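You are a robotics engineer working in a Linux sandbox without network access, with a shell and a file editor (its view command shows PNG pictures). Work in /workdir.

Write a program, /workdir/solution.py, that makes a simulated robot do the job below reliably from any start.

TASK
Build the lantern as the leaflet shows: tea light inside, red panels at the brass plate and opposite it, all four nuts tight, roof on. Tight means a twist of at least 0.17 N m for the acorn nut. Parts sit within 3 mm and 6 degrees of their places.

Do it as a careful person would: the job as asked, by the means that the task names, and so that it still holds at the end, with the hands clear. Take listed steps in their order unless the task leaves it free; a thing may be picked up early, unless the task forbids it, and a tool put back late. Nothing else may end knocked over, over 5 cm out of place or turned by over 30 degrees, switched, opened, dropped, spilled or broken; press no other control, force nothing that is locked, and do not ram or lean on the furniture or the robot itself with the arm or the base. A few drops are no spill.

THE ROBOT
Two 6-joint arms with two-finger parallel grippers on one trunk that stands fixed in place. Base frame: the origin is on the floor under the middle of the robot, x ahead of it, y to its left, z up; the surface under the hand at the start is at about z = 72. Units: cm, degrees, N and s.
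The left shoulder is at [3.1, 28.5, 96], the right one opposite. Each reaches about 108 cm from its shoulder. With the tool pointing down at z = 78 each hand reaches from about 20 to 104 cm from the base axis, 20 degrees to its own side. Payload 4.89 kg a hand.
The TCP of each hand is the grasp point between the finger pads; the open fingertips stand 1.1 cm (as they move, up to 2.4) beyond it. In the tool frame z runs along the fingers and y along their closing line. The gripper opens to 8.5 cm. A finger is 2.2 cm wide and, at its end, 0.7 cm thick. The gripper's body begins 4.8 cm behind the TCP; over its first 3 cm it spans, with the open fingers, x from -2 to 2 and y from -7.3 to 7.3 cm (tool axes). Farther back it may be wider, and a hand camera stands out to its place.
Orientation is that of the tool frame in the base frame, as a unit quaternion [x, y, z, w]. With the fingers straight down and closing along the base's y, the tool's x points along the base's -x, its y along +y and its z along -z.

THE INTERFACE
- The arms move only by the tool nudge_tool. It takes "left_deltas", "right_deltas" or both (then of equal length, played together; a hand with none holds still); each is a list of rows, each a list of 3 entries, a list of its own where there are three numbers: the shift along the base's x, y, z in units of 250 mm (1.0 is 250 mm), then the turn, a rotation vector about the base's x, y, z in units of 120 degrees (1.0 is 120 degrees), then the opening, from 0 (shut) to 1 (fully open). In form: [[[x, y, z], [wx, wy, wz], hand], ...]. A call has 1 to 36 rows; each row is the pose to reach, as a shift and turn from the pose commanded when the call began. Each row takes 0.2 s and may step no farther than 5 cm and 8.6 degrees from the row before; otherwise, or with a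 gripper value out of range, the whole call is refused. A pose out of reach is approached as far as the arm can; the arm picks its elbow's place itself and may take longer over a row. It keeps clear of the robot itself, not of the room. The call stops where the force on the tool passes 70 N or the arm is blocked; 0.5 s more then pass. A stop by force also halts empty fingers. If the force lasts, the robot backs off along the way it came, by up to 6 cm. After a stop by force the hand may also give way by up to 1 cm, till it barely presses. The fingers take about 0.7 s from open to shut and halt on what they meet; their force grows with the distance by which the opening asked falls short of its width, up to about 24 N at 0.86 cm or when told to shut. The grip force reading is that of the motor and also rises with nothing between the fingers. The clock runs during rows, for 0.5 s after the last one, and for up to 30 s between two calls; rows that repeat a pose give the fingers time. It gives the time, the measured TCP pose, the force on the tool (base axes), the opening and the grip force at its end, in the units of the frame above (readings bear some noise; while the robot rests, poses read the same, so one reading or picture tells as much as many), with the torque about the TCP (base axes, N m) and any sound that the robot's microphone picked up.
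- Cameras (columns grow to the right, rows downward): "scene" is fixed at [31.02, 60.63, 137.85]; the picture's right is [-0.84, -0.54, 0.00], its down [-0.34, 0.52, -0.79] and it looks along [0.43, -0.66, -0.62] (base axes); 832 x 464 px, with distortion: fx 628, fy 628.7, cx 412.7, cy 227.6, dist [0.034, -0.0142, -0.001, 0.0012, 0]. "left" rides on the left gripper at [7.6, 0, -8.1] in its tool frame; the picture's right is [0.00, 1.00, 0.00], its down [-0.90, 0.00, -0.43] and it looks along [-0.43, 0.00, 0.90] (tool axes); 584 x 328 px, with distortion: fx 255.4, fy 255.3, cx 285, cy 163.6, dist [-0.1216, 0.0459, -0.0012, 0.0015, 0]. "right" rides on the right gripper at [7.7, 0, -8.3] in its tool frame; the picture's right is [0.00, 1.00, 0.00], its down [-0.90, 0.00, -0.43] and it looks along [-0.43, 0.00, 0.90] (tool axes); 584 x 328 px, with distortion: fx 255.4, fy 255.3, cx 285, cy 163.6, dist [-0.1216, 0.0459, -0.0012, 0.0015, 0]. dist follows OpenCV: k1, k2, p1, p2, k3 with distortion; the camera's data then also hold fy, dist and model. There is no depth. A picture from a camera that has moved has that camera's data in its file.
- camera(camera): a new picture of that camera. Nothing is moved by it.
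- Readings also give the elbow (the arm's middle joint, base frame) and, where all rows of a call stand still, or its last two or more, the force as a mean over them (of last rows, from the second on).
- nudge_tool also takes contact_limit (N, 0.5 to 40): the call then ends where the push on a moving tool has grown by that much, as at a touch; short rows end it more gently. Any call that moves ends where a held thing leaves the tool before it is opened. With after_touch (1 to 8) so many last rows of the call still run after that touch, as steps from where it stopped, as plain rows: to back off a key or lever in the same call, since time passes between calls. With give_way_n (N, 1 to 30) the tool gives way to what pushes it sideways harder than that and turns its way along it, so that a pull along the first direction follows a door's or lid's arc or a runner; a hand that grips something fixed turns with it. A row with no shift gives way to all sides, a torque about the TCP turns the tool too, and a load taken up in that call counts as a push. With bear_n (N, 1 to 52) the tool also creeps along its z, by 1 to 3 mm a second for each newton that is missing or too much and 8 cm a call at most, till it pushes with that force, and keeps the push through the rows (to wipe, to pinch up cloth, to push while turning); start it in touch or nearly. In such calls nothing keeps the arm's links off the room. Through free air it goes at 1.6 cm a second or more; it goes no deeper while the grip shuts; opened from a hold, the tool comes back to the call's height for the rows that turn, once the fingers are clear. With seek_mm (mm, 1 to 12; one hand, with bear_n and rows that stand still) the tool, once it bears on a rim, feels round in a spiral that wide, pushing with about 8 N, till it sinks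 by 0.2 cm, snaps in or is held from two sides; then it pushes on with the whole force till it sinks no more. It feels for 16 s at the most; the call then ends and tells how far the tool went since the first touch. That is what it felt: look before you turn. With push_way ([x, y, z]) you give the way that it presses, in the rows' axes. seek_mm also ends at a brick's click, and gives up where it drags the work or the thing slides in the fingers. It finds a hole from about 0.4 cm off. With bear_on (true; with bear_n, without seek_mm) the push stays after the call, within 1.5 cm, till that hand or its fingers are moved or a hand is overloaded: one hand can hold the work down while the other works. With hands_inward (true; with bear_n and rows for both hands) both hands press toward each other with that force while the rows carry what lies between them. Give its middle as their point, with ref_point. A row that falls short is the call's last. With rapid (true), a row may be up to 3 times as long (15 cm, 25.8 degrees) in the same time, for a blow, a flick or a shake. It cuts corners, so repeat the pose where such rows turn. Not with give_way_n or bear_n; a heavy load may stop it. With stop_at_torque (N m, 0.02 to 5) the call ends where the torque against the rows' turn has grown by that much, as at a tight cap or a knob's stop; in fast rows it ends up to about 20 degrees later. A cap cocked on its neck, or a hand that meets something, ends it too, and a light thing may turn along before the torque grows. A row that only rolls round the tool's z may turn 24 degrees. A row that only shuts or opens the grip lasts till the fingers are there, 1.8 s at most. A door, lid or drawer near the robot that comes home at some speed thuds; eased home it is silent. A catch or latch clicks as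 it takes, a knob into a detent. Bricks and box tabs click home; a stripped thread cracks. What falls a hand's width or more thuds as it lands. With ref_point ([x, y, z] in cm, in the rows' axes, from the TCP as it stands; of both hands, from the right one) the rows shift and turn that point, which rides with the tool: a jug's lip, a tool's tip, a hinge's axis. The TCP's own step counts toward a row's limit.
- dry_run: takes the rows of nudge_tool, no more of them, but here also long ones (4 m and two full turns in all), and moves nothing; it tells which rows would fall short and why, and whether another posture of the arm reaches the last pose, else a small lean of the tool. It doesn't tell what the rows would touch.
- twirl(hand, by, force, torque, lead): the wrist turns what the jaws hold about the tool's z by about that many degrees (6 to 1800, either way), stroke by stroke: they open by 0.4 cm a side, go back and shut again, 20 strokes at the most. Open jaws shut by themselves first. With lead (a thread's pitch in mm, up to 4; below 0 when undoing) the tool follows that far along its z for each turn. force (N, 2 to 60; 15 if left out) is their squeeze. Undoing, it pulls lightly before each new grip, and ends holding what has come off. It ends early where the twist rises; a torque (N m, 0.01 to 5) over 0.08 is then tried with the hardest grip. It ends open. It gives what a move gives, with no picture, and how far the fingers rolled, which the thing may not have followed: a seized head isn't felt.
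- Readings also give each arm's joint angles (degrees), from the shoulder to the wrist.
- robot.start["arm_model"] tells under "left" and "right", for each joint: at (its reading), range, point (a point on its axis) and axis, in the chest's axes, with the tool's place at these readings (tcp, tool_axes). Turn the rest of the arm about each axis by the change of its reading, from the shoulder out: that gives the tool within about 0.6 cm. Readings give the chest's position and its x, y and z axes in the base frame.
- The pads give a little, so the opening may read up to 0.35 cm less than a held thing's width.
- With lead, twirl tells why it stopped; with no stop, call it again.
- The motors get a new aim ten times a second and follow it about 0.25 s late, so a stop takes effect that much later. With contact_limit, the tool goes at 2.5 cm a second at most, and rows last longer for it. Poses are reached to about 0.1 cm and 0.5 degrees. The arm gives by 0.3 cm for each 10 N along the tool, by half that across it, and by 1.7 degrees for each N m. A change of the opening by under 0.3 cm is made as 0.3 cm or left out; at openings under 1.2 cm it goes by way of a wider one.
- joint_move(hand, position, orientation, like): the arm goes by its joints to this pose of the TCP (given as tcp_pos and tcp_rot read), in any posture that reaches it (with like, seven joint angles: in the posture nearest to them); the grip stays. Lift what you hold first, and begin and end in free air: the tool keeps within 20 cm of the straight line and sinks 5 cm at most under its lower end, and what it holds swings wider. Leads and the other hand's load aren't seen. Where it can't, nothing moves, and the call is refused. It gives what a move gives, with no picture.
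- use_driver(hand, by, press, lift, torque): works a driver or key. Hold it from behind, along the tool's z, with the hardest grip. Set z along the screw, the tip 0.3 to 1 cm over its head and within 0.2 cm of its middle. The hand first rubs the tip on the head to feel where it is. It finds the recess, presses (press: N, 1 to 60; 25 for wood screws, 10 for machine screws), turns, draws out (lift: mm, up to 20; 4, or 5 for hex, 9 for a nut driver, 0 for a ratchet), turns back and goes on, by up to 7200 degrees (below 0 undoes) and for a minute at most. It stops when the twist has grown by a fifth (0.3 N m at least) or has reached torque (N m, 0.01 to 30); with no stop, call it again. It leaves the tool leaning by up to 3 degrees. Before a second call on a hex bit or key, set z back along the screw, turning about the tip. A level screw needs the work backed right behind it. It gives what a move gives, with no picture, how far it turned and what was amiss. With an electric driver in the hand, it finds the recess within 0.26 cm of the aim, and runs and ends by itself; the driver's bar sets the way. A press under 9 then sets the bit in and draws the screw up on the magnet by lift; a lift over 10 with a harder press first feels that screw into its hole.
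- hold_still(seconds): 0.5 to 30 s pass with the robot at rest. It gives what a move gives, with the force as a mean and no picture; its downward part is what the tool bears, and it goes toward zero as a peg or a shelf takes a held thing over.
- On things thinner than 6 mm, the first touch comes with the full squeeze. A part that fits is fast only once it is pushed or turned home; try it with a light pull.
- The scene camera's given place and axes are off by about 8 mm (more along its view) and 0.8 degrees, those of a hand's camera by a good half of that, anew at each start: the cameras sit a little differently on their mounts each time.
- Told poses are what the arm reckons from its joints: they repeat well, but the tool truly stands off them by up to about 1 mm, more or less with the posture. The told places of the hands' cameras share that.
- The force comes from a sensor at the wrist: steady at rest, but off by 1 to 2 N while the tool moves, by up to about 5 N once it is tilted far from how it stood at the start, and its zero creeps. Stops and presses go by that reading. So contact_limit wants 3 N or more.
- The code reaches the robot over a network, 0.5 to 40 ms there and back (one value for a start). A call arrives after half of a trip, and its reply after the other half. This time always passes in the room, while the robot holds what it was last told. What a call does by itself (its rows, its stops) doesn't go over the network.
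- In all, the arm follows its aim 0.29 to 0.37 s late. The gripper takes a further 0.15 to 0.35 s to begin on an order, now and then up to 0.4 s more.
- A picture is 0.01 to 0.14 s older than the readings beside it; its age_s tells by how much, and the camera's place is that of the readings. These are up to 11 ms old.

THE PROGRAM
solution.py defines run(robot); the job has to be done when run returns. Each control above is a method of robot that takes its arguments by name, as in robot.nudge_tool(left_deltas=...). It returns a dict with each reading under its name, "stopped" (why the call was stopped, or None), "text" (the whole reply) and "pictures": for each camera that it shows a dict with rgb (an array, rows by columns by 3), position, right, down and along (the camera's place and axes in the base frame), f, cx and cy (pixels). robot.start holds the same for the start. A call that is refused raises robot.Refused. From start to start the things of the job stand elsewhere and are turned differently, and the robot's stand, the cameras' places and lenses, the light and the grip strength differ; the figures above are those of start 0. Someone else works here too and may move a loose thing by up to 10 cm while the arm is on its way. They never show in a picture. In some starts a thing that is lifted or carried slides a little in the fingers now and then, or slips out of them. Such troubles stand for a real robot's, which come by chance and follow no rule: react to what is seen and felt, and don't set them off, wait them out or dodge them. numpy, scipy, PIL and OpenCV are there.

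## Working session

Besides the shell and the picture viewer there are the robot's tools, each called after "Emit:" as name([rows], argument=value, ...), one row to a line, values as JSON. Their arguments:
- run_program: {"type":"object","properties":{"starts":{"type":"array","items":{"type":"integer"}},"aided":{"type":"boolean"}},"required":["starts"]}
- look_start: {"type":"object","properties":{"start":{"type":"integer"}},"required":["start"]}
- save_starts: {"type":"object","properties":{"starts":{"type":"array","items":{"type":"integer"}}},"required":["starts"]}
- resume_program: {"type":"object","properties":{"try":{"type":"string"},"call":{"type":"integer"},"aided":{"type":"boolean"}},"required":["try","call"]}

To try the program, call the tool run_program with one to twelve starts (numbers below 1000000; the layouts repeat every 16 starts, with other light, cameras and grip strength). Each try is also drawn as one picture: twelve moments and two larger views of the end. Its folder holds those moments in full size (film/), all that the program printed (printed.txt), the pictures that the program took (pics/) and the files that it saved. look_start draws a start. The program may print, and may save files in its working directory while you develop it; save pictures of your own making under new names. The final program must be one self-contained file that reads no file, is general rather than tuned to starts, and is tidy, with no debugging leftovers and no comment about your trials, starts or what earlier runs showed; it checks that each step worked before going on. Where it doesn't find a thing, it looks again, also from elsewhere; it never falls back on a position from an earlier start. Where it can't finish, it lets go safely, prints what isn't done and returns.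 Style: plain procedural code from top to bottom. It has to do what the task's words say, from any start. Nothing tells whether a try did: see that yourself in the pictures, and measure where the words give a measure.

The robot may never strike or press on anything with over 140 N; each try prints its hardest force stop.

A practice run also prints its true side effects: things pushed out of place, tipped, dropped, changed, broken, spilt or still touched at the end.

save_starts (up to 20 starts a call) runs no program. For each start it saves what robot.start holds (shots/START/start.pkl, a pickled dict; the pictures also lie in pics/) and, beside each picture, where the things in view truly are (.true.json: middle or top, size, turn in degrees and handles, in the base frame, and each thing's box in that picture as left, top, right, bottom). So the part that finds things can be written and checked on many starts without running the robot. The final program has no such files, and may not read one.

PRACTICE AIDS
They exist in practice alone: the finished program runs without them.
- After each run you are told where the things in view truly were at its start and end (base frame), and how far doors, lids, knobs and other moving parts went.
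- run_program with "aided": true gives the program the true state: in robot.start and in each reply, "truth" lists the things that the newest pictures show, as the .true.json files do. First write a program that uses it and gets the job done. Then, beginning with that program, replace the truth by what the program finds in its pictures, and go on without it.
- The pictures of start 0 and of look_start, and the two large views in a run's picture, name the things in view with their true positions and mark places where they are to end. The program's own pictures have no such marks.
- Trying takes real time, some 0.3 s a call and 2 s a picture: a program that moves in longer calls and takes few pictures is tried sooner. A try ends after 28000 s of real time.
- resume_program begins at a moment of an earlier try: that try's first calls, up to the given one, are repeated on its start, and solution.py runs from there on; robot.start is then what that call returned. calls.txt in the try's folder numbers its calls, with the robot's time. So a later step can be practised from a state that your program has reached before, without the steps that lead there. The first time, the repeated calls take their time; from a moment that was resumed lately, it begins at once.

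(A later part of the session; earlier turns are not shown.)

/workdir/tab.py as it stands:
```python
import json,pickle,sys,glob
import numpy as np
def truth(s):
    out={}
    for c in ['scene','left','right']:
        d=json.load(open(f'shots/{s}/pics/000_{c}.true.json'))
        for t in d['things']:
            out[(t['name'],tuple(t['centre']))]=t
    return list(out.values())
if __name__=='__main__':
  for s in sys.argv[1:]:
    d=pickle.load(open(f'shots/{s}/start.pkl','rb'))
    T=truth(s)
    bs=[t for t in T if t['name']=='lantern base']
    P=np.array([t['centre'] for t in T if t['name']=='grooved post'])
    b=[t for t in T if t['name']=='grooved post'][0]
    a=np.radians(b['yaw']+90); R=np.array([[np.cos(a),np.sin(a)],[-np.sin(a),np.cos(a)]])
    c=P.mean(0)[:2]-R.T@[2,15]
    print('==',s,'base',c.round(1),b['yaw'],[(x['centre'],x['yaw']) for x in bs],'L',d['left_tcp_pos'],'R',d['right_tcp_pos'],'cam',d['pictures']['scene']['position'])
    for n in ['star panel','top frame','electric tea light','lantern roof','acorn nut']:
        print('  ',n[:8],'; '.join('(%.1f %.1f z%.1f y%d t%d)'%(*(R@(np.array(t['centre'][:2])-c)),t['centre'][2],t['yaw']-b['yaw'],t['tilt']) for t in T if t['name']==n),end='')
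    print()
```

View /workdir/v/sc1.png

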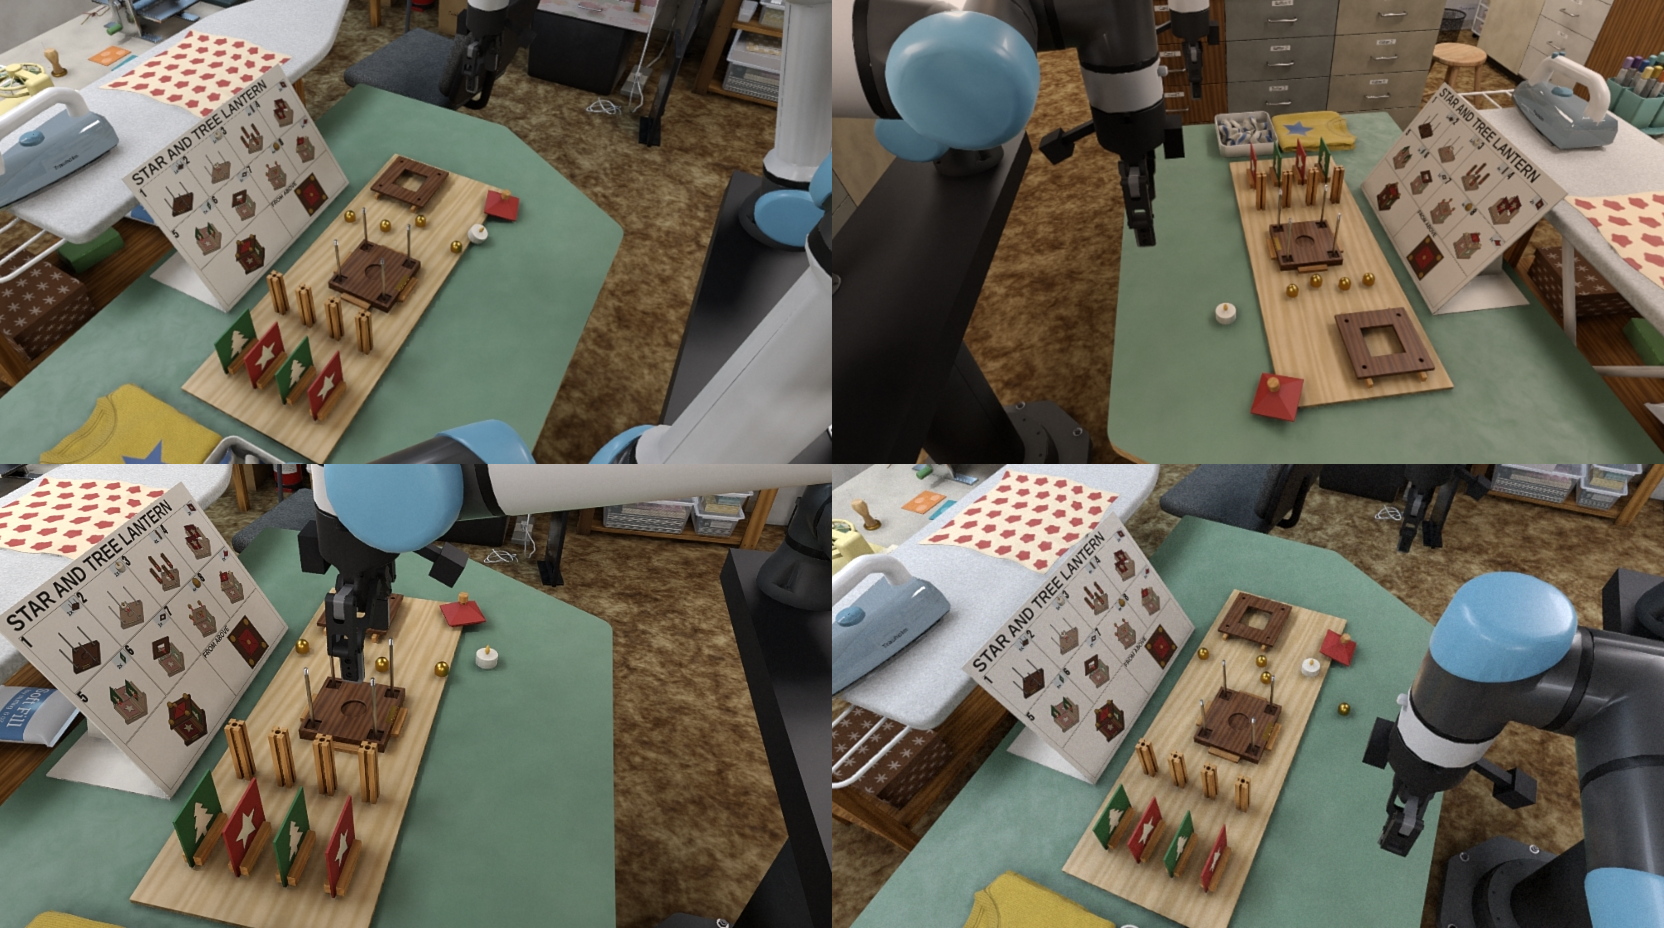

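View /workdir/v/sc2.png

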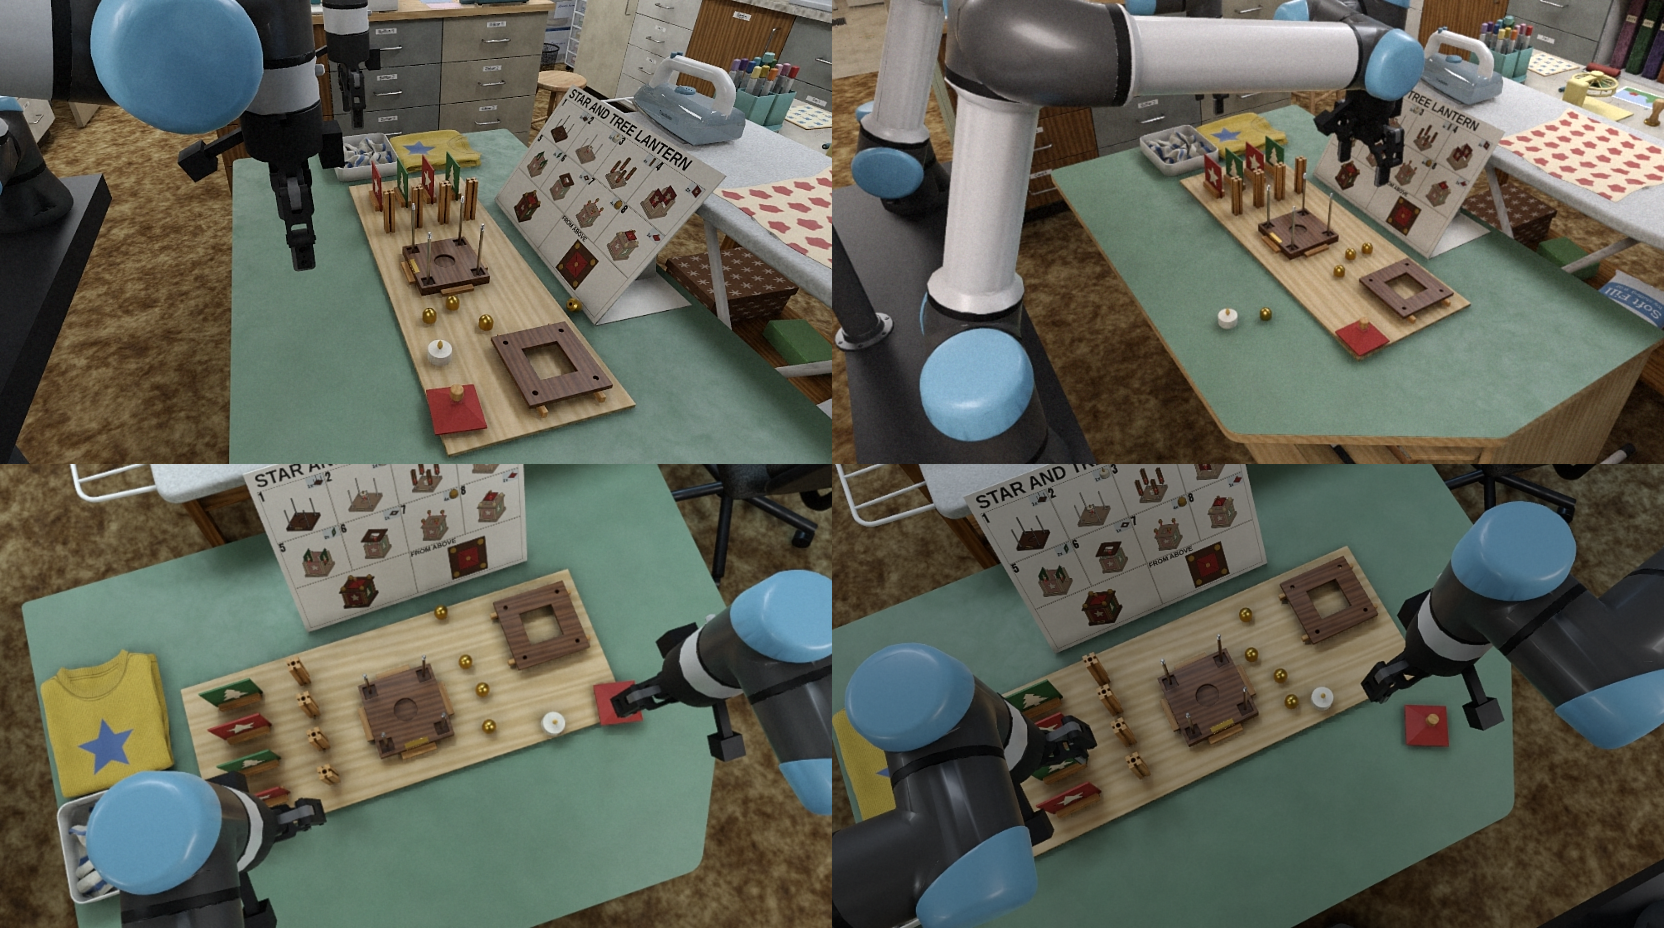

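View /workdir/v/sc3.png

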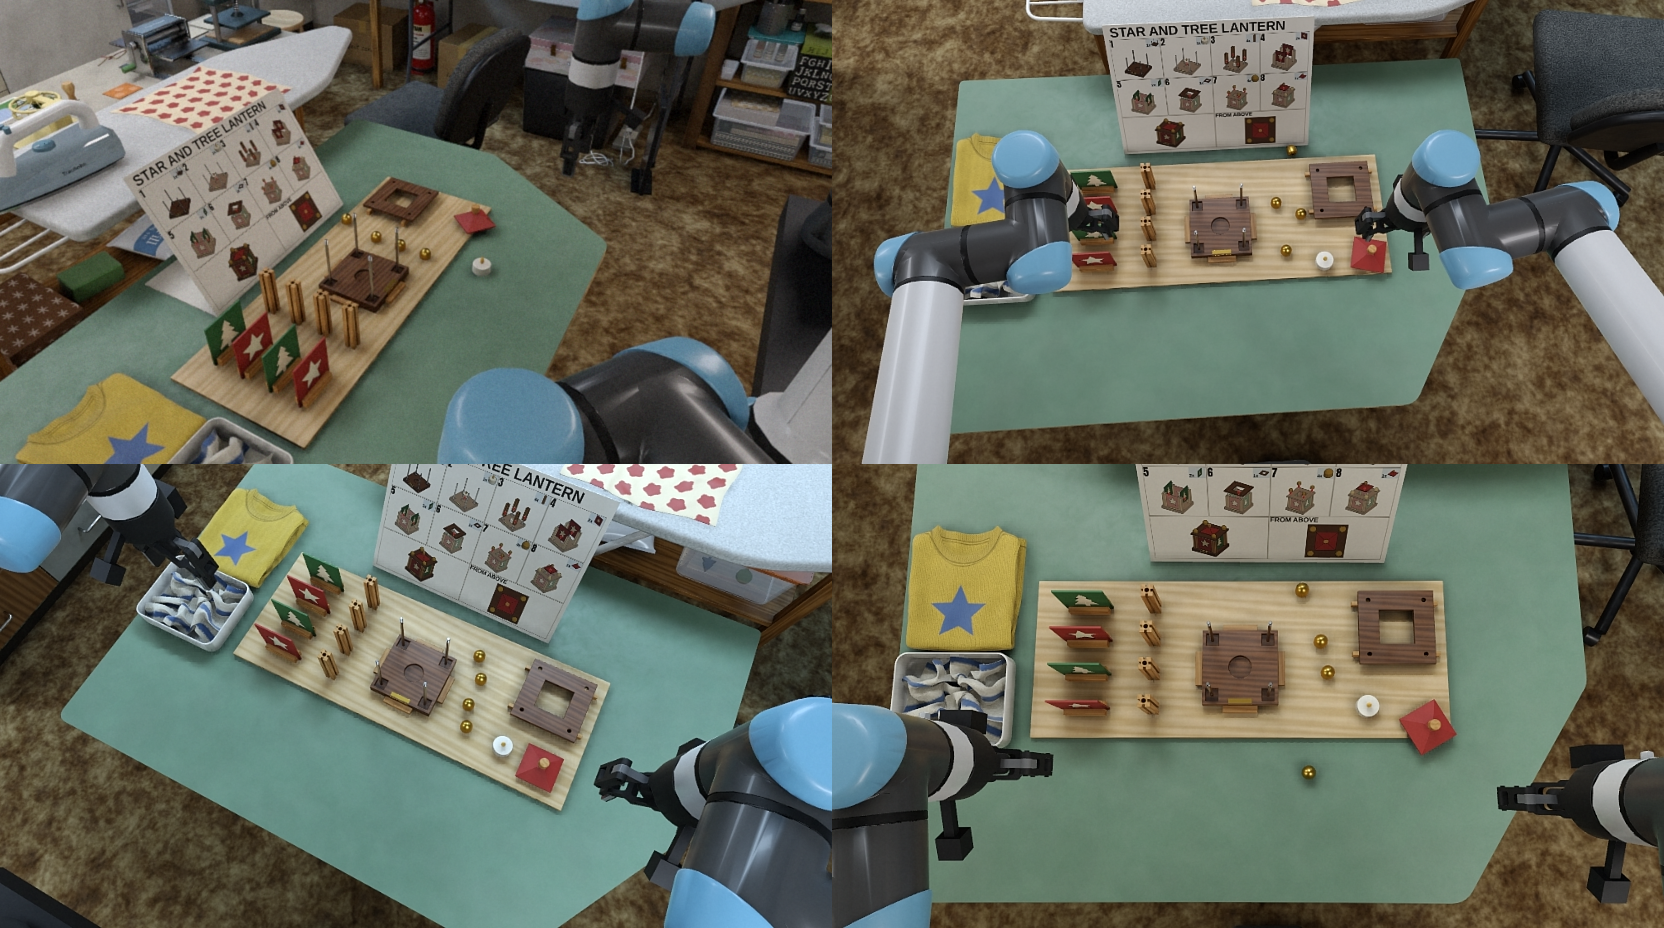

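```bash
cd /workdir
cat > xlib.py <<'E'
import numpy as np, pickle, time
from scipy.spatial.transform import Rotation as Rot
DOWN=Rot.from_quat([0,1,0,0])
def down(yaw=0,pitch=0,roll=0):
    return Rot.from_euler('z',yaw,degrees=True)*Rot.from_euler('y',pitch,degrees=True)*Rot.from_euler('x',roll,degrees=True)*DOWN
S={}
def init(robot):
    S['r']=robot; S['last']=robot.start; S['n']=0
    for h in ('left','right'):
        S[h]=[np.array(robot.start[h+'_tcp_pos']),Rot.from_quat(robot.start[h+'_tcp_rot']),min(1,robot.start[h+'_opening']/8.5)]
def show(h,r,tag=''):
    print(tag,'t',r['time_s'],'p',r[h+'_tcp_pos'],'cmd',S[h][0].round(2),'q',r[h+'_tcp_rot'],'F',r[h+'_ft_force'],'T',r[h+'_ft_torque'],'o',r[h+'_opening'],'g',r[h+'_gripper_force'],'stop',r['stopped'])
def go(h,p=None,R=None,o=None,step=4.0,hold=0,tag='',**kw):
    p0,R0,o0=S[h]
    p=p0 if p is None else np.array(p,float); R=R0 if R is None else R; o=o0 if o is None else o/8.5
    rv=(R*R0.inv()).as_rotvec(degrees=True)
    n=int(max(1,np.ceil(np.linalg.norm(p-p0)/step),np.ceil(np.linalg.norm(rv)/8)))
    rows=[[list((p-p0)*k/n/25),list(rv*k/n/120),float(o)] for k in range(1,n+1)]
    rows+= [rows[-1]]*hold
    r=S['r'].nudge_tool(**{h+'_deltas':rows},**kw)
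    S[h]=[p,R,o]
    if r['stopped']:
        S[h]=[np.array(r[h+'_tcp_pos']),Rot.from_quat(r[h+'_tcp_rot']),o]
    S['last']=r
    show(h,r,tag)
    return r
def snap(c,name):
    r=S['r'].camera(camera=c)
    pickle.dump(r,open(name+'.pkl','wb'))
    return r
E
cat > mk.sh <<'E'
#!/bin/bash
cat xlib.py $1 > solution.py
E
chmod +x mk.sh
cat > e1.py <<'E'
def run(robot):
    init(robot)
    B=np.array([71,-8.2,0])
    t=time.time()
    r=go('left',[55,30,102])
    print(r['text'], r.keys(), r.get('pictures',{}).keys(), time.time()-t)
    go('right',B+[0,0,100],down())
    r=snap('right','base100'); print(r['text'],r.keys())
    go('right',B+[2,0,90],down()); snap('right','base90')
    go('right',B+[2,0,90],down(0,25)); snap('right','base90p')
    go('right',B+[2,0,90],down(0,-20)); snap('right','base90m')
    go('right',B+[7,-27,92],down());snap('right','frame92')
    go('right',B+[9,-27,82],down());snap('right','frame82')
    go('right',B+[-8,-27.9,84],down());snap('right','roof84')
    go('right',B+[-6.5,-19.5,82],down());snap('right','tea82')
    go('right',B+[-11.7,-13.6,78],down());snap('right','nut78')
    go('right',B+[-11.7,-25,100],down())
    go('left',B+[-7,15,95],down());snap('left','post95')
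    go('left',B+[-1,15,86],down());snap('left','post86')
    go('left',B+[-1,26.5,86],down());snap('left','panel86')
    go('left',B+[-1,26.5,86],down(90));snap('left','panel86y')
    snap('scene','sc')
E
./mk.sh e1.py
```

```text
(no output)
```

Emit:
run_program(starts=[2], aided=true)

```text
start 2: the program ran to its end; ended at 28 s after 29 calls; force stops 0; side effects: none; picture: runs/003_start2/film.png
truly, at the start (base frame, cm): electric tea light middle [64.5, -27.7, 74.7], turned -90.0 degrees; grooved post middle [64.0, 6.8, 77.7], turned -90.0 degrees; grooved post middle [70.0, 6.8, 77.7], turned -90.0 degrees; grooved post middle [76.0, 6.8, 77.7], turned -90.0 degrees; grooved post middle [82.0, 6.8, 77.7], turned -90.0 degrees; star panel middle [64.0, 18.3, 77.3], turned -90.0 degrees; star panel middle [76.0, 18.3, 77.3], turned -90.0 degrees; tree panel middle [70.0, 18.3, 77.3], turned -90.0 degrees; tree panel middle [82.0, 18.3, 77.3], turned -90.0 degrees; top frame middle [78.0, -35.2, 74.5], turned -90.0 degrees; lantern roof middle [63.0, -36.1, 75.4], turned -143.0 degrees; acorn nut middle [59.3, -21.8, 74.1], turned 135.0 degrees; acorn nut middle [73.2, -26.2, 74.1], turned 3.0 degrees; acorn nut middle [75.5, -18.3, 74.1], turned 158.0 degrees; acorn nut middle [80.8, -19.1, 74.1], turned -155.0 degrees; lantern base middle [71.0, -8.2, 79.0], turned -90.0 degrees
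truly, at the end (base frame, cm): electric tea light middle [64.5, -27.7, 74.7], turned -90.0 degrees; grooved post middle [64.0, 6.8, 77.7], turned -90.0 degrees; grooved post middle [70.0, 6.8, 77.7], turned -90.0 degrees; grooved post middle [76.0, 6.8, 77.7], turned -90.0 degrees; grooved post middle [82.0, 6.8, 77.7], turned -90.0 degrees; star panel middle [64.0, 18.3, 77.3], turned -90.0 degrees; star panel middle [76.0, 18.3, 77.3], turned -90.0 degrees; tree panel middle [70.0, 18.3, 77.3], turned -90.0 degrees; tree panel middle [82.0, 18.3, 77.3], turned -90.0 degrees; top frame middle [78.0, -35.2, 74.5], turned -90.0 degrees; lantern roof middle [63.0, -36.1, 75.4], turned -143.0 degrees; acorn nut middle [59.3, -21.8, 74.1], turned 135.0 degrees; acorn nut middle [73.2, -26.2, 74.1], turned 3.0 degrees; acorn nut middle [75.5, -18.3, 74.1], turned 158.0 degrees; acorn nut middle [80.8, -19.1, 74.1], turned -155.0 degrees; napkin middle [65.4, 40.5, 73.9], its own corners [[57.6, 49.6, 72.5], [58.2, 33.2, 72.5], [72.9, 32.0, 73.6], [72.2, 46.5, 72.5]], 35% lying open
tcp_rot', 'left_ft_force', 'left_ft_torque', 'left_opening', 'left_gripper_force', 'left_joint angles', 'left_elbow', 'right_tcp_pos', 'right_tcp_rot', 'right_ft_force', 'right_ft_torque', 'right_opening', 'right_gripper_force', 'right_joint angles', 'right_elbow', "left joints allow a turn about the tool's z of", 'chest position', 'chest axes', 'truth', 'pictures']) dict_keys([]) 1.2469265460968018
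 t 4.2 p [71.0, -8.11, 99.99] cmd [ 71.   -8.2 100. ] q [0.0, 1.0, -0.002, 0.0] F [-0.4, -0.4, 0.6] T [0.06, -0.05, 0.01] o 8.52 g 0.1 stop None
taken dict_keys(['stopped', 'text', 'taken', 'truth', 'pictures'])
 t 5.5 p [72.96, -8.13, 89.98] cmd [73.  -8.2 90. ] q [0.0, 1.0, -0.001, 0.0] F [0.1, 0.4, 0.8] T [-0.06, 0.03, 0.03] o 8.52 g 0.0 stop None
 t 7.1 p [73.06, -8.14, 89.91] cmd [73.  -8.2 90. ] q [0.0, 0.976, 0.001, -0.216] F [-1.0, 1.4, 1.7] T [-0.15, -0.23, 0.11] o 8.52 g 0.0 stop None
 t 9.1 p [73.05, -8.14, 89.96] cmd [73.  -8.2 90. ] q [-0.001, 0.985, 0.0, 0.171] F [1.2, -0.9, -0.5] T [0.1, 0.15, 0.02] o 8.52 g 0.0 stop None
 t 11.2 p [77.98, -35.16, 92.0] cmd [ 78.  -35.2  92. ] q [0.0, 1.0, 0.003, 0.001] F [0.2, 0.5, 1.7] T [-0.08, 0.07, 0.0] o 8.52 g 0.1 stop None
 t 12.6 p [80.01, -35.17, 81.97] cmd [ 80.  -35.2  82. ] q [0.0, 1.0, 0.001, -0.001] F [0.3, 0.3, 0.7] T [-0.05, 0.04, 0.01] o 8.52 g 0.0 stop None
 t 14.4 p [62.97, -36.09, 83.98] cmd [ 63.  -36.1  84. ] q [0.0, 1.0, 0.002, 0.001] F [0.2, 0.0, 0.1] T [0.01, 0.04, 0.0] o 8.52 g 0.0 stop None
 t 15.7 p [64.54, -27.67, 81.94] cmd [ 64.5 -27.7  82. ] q [0.0, 1.0, 0.0, -0.001] F [-0.5, 0.3, 0.4] T [-0.05, -0.07, 0.02] o 8.52 g 0.1 stop None
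 t 17.1 p [59.33, -21.74, 77.99] cmd [ 59.3 -21.8  78. ] q [0.0, 1.0, 0.001, 0.0] F [-0.2, 0.0, 0.0] T [0.0, -0.02, 0.0] o 8.52 g 0.1 stop None
 t 19.2 p [59.31, -33.18, 100.0] cmd [ 59.3 -33.2 100. ] q [0.0, 1.0, 0.002, 0.0] F [-1.2, -0.2, 0.3] T [0.03, -0.14, -0.01] o 8.52 g 0.1 stop None
 t 21.5 p [64.0, 6.79, 94.99] cmd [64.   6.8 95. ] q [0.001, 1.0, 0.0, 0.0] F [0.5, 0.8, -0.3] T [-0.11, 0.06, -0.01] o 8.52 g 0.0 stop None
 t 22.9 p [70.04, 6.83, 85.96] cmd [70.   6.8 86. ] q [0.001, 1.0, 0.0, -0.001] F [-0.1, 0.0, -0.5] T [0.0, -0.02, 0.0] o 8.52 g 0.0 stop None
 t 24.2 p [69.99, 18.33, 86.04] cmd [70.  18.3 86. ] q [0.001, 1.0, -0.002, 0.001] F [-0.3, -0.2, 0.4] T [0.04, -0.05, 0.0] o 8.52 g 0.2 stop None
 t 27.5 p [70.0, 18.31, 86.04] cmd [70.  18.3 86. ] q [0.707, -0.707, 0.0, 0.0] F [-0.6, 0.7, 0.0] T [-0.1, -0.09, 0.0] o 8.52 g 0.1 stop None
```

```bash
cd /workdir; ls runs/003_start2 runs/003_start2/*/ | head -100; head -c 2500 runs/003_start2/printed.txt; head -5 runs/003_start2/calls.txt
cat > mont.py <<'E'
import sys,pickle,cv2,numpy as np
# mont.py out cols scale files...
out,cols,sc=sys.argv[1],int(sys.argv[2]),float(sys.argv[3])
ims=[]
for f in sys.argv[4:]:
    if f.endswith('.pkl'):
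        r=pickle.load(open(f,'rb')); p=list(r['pictures'].values())[0] if 'pictures' in r else r
        im=np.ascontiguousarray(p['rgb'][:,:,::-1])
    else: im=cv2.imread(f)
    im=cv2.resize(im,None,fx=sc,fy=sc,interpolation=cv2.INTER_CUBIC if sc>1 else cv2.INTER_AREA)
    cv2.putText(im,f.split('/')[-1][:-4],(3,14),0,0.5,(0,255,255),1)
    ims.append(im)
H=max(i.shape[0] for i in ims);W=max(i.shape[1] for i in ims)
ims=[cv2.copyMakeBorder(i,0,H-i.shape[0],0,W-i.shape[1],0) for i in ims]
while len(ims)%cols: ims.append(np.zeros_like(ims[0]))
cv2.imwrite(out,np.vstack([np.hstack(ims[i:i+cols]) for i in range(0,len(ims),cols)]))
E
```

```text
runs/003_start2:
base100.pkl
base90.pkl
base90m.pkl
base90p.pkl
calls.txt
film
film.png
frame82.pkl
frame92.pkl
nut78.pkl
panel86.pkl
panel86y.pkl
pics
post86.pkl
post95.pkl
printed.txt
roof84.pkl
sc.pkl
solution.py
tea82.pkl

runs/003_start2/film/:
00_0s.png
01_6s.png
02_6s.png
03_11s.png
04_11s.png
05_17s.png
06_17s.png
07_23s.png
08_23s.png
09_28s.png
10_28s.png
11_28s.png

runs/003_start2/pics/:
000_left.json
000_left.png
000_right.json
000_right.png
000_scene.json
000_scene.png
003_right.json
003_right.png
006_right.json
006_right.png
008_right.json
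008_right.png
010_right.json
010_right.png
013_right.json
013_right.png
015_right.json
015_right.png
017_right.json
017_right.png
019_right.json
019_right.png
022_right.json
022_right.png
025_left.json
025_left.png
028_left.json
028_left.png
030_left.json
030_left.png
032_left.json
032_left.png
033_scene.json
033_scene.png
 t 1.7 p [55.01, 30.08, 101.99] cmd [ 55.  30. 102.] q [0.0, 1.0, -0.002, 0.001] F [-0.5, 0.5, -0.1] T [-0.06, -0.08, -0.01] o 8.52 g 0.1 stop None
time_s: 1.7
left_tcp_pos: [55.01, 30.08, 101.99]
left_tcp_rot: [0.0, 1.0, -0.002, 0.001]
left_ft_force: [-0.5, 0.5, -0.1]
left_ft_torque: [-0.06, -0.08, -0.01]
left_opening: 8.52
left_gripper_force: 0.1
left_joint angles: [-1.8, 1.8, 0.0, 106.5, 108.4, 89.8, -1.8]
left_elbow: [7.29, 41.31, 138.51]
right_tcp_pos: [69.46, -36.64, 101.75]
right_tcp_rot: [0.0, 1.0, -0.001, 0.001]
right_ft_force: [0.3, 0.0, 0.4]
right_ft_torque: [0.0, 0.05, 0.0]
right_opening: 8.52
right_gripper_force: 0.1
right_joint angles: [-7.3, 19.7, 0.0, 85.2, 105.0, 90.1, -7.2]
right_elbow: [20.3, -43.11, 136.0]
left joints allow a turn about the tool's z of: [170.0, -170.0]
chest position: [-0.02, 0.01, 96.0]
chest axes: [[1.0, 0.0001, 0.0001], [-0.0001, 1.0, 0.0], [-0.0001, 0.0, 1.0]] dict_keys(['stopped', 'text', 'time_s', 'left_tcp_pos', 'left_tcp_rot', 'left_ft_force', 'left_ft_torque', 'left_opening', 'left_gripper_force', 'left_joint angles', 'left_elbow', 'right_tcp_pos', 'right_tcp_rot', 'right_ft_force', 'right_ft_torque', 'right_opening', 'right_gripper_force', 'right_joint angles', 'right_elbow', "left joints allow a turn about the tool's z of", 'chest position', 'chest axes', 'truth', 'pictures']) dict_keys([]) 1.2469265460968018
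 t 4.2 p [71.0, -8.11, 99.99] cmd [ 71.   -8.2 100. ] q [0.0, 1.0, -0.002, 0.0] F [-0.4, -0.4, 0.6] T [0.06, -0.05, 0.01] o 8.52 g 0.1 stop None
taken dict_keys(['stopped', 'text', 'taken', 'truth', 'pictures'])
 t 5.5 p [72.96, -8.13, 89.98] cmd [73.  -8.2 90. ] q [0.0, 1.0, -0.001, 0.0] F [0.1, 0.4, 0.8] T [-0.06, 0.03, 0.03] o 8.52 g 0.0 stop None
 t 7.1 p [73.06, -8.14, 89.91] cmd [73.  -8.2 90. ] q [0.0, 0.976, 0.001, -0.216] F [-1.0, 1.4, 1.7] T [-0.15, -0.23, 0.11] o 8.52 g 0.0 stop None
 t 9.1 p [73.05, -8.14, 89.96] cmd [73.  -8.2 90. ] q [-0.001, 0.985, 0.0, 0.171] F [1.2, -0.9, -0.5] T [0.1, 0.15, 0.02] o 8.52 g 0.0 stop None
 t 11.2 p [77.98, -35.16, 92.0] cmd [ 78.  -35.2  92. ] q [0.0, 1.0, 0.003, 0.001] F [0.2, 0.5, 1.7] T [-0.08, 0.07, 0.0] o 8.52 g 0.1 stop None
 t 12.6 p [80.01, -35.17, 81.97] cmd [ 80.  -35.2  82. ] q [0.0, 1.0, 0.001, -0.001] F [0.3, 0.3, 0.7] T [-0.05, 0.04, 0.01] o 8.52 g 0.0 stop None
 t 14.4 p [62.97, -36.09, 83.98] cmd [ 63.  -36.1  84. ] q [0.0, 1.0, 0.002, 0.001] F [0.2, 0.0, 0.1] T [0.01, 0.04, 0.0] o 8.52 g 0.0 stop None
 t 15.7 p [64.54, -27.67, 81.94] cmd [1 1.7 s nudge_tool
2 4.2 s nudge_tool
3 4.2 s camera
4 5.5 s nudge_tool
5 5.6 s camera
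```

```bash
cd /workdir; d=runs/003_start2; python3 mont.py v/a.png 2 1.5 $d/{base100,base90,base90p,frame82,roof84,tea82}.pkl; python3 mont.py v/b.png 2 1.5 $d/{nut78,post95,post86,panel86,panel86y,frame92}.pkl; python3 -c "
import pickle
r=pickle.load(open('$d/base90.pkl','rb'));print({k:v for k,v in r['pictures']['right'].items() if k!='rgb'}); print(r['truth'])"
```

```text
{'position': array([65.32, -8.17, 98.33]), 'right': array([ 0.0011,  1.    , -0.003 ]), 'down': array([9.032e-01, 2.000e-04, 4.292e-01]), 'along': array([ 0.4292, -0.0033, -0.9032]), 'f': 255.4, 'cx': 285.0, 'cy': 163.6, 'fy': 255.3, 'dist': array([-0.1216,  0.0459, -0.0012,  0.0015,  0.    ]), 'model': 'radial', 'age_s': 0.133}
[{'name': 'electric tea light', 'centre': [64.5, -27.7, 74.7], 'size': [3.7, 3.7, 3.7], 'yaw': -90.0, 'tilt': 0, 'foot_top_z': [72.9, 76.6]}, {'name': 'grooved post', 'centre': [64.0, 6.8, 77.7], 'size': [2.0, 2.0, 9.6], 'yaw': -90.0, 'tilt': 0, 'foot_top_z': [72.9, 82.5]}, {'name': 'grooved post', 'centre': [70.0, 6.8, 77.7], 'size': [2.0, 2.0, 9.6], 'yaw': -90.0, 'tilt': 0, 'foot_top_z': [72.9, 82.5]}, {'name': 'grooved post', 'centre': [76.0, 6.8, 77.7], 'size': [2.0, 2.0, 9.6], 'yaw': -90.0, 'tilt': 0, 'foot_top_z': [72.9, 82.5]}, {'name': 'grooved post', 'centre': [82.0, 6.8, 77.7], 'size': [2.0, 2.0, 9.6], 'yaw': -90.0, 'tilt': 0, 'foot_top_z': [72.9, 82.5]}, {'name': 'star panel', 'centre': [64.0, 18.3, 77.3], 'size': [8.3, 0.3, 8.9], 'yaw': -90.0, 'tilt': 0, 'foot_top_z': [72.9, 81.8]}, {'name': 'star panel', 'centre': [76.0, 18.3, 77.3], 'size': [8.3, 0.3, 8.9], 'yaw': -90.0, 'tilt': 0, 'foot_top_z': [72.9, 81.8]}, {'name': 'tree panel', 'centre': [70.0, 18.3, 77.3], 'size': [8.3, 0.3, 8.9], 'yaw': -90.0, 'tilt': 0, 'foot_top_z': [72.9, 81.8]}, {'name': 'tree panel',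 'centre': [82.0, 18.3, 77.3], 'size': [8.3, 0.3, 8.9], 'yaw': -90.0, 'tilt': 0, 'foot_top_z': [72.9, 81.8]}, {'name': 'top frame', 'centre': [78.0, -35.2, 74.5], 'size': [13.0, 13.0, 0.8], 'yaw': -90.0, 'tilt': 0, 'foot_top_z': [74.1, 74.9]}, {'name': 'lantern roof', 'centre': [63.0, -36.1, 75.4], 'size': [7.0, 7.0, 5.0], 'yaw': -143.0, 'tilt': 0, 'foot_top_z': [72.9, 77.9]}, {'name': 'acorn nut', 'centre': [59.3, -21.8, 74.1], 'size': [2.4, 2.4, 2.4], 'yaw': 135.0, 'tilt': 0, 'foot_top_z': [72.9, 75.3]}, {'name': 'acorn nut', 'centre': [73.2, -26.2, 74.1], 'size': [2.4, 2.4, 2.4], 'yaw': 3.0, 'tilt': 0, 'foot_top_z': [72.9, 75.3]}, {'name': 'acorn nut', 'centre': [75.5, -18.3, 74.1], 'size': [2.4, 2.4, 2.4], 'yaw': 158.0, 'tilt': 0, 'foot_top_z': [72.9, 75.3]}, {'name': 'acorn nut', 'centre': [80.8, -19.1, 74.1], 'size': [2.4, 2.4, 2.4], 'yaw': -155.0, 'tilt': 0, 'foot_top_z': [72.9, 75.3]}, {'name': 'lantern base', 'centre': [71.0, -8.2, 79.0], 'size': [13.0, 13.0, 12.3], 'yaw': -90.0, 'tilt': 0, 'foot_top_z': [72.9, 85.2]}]
```

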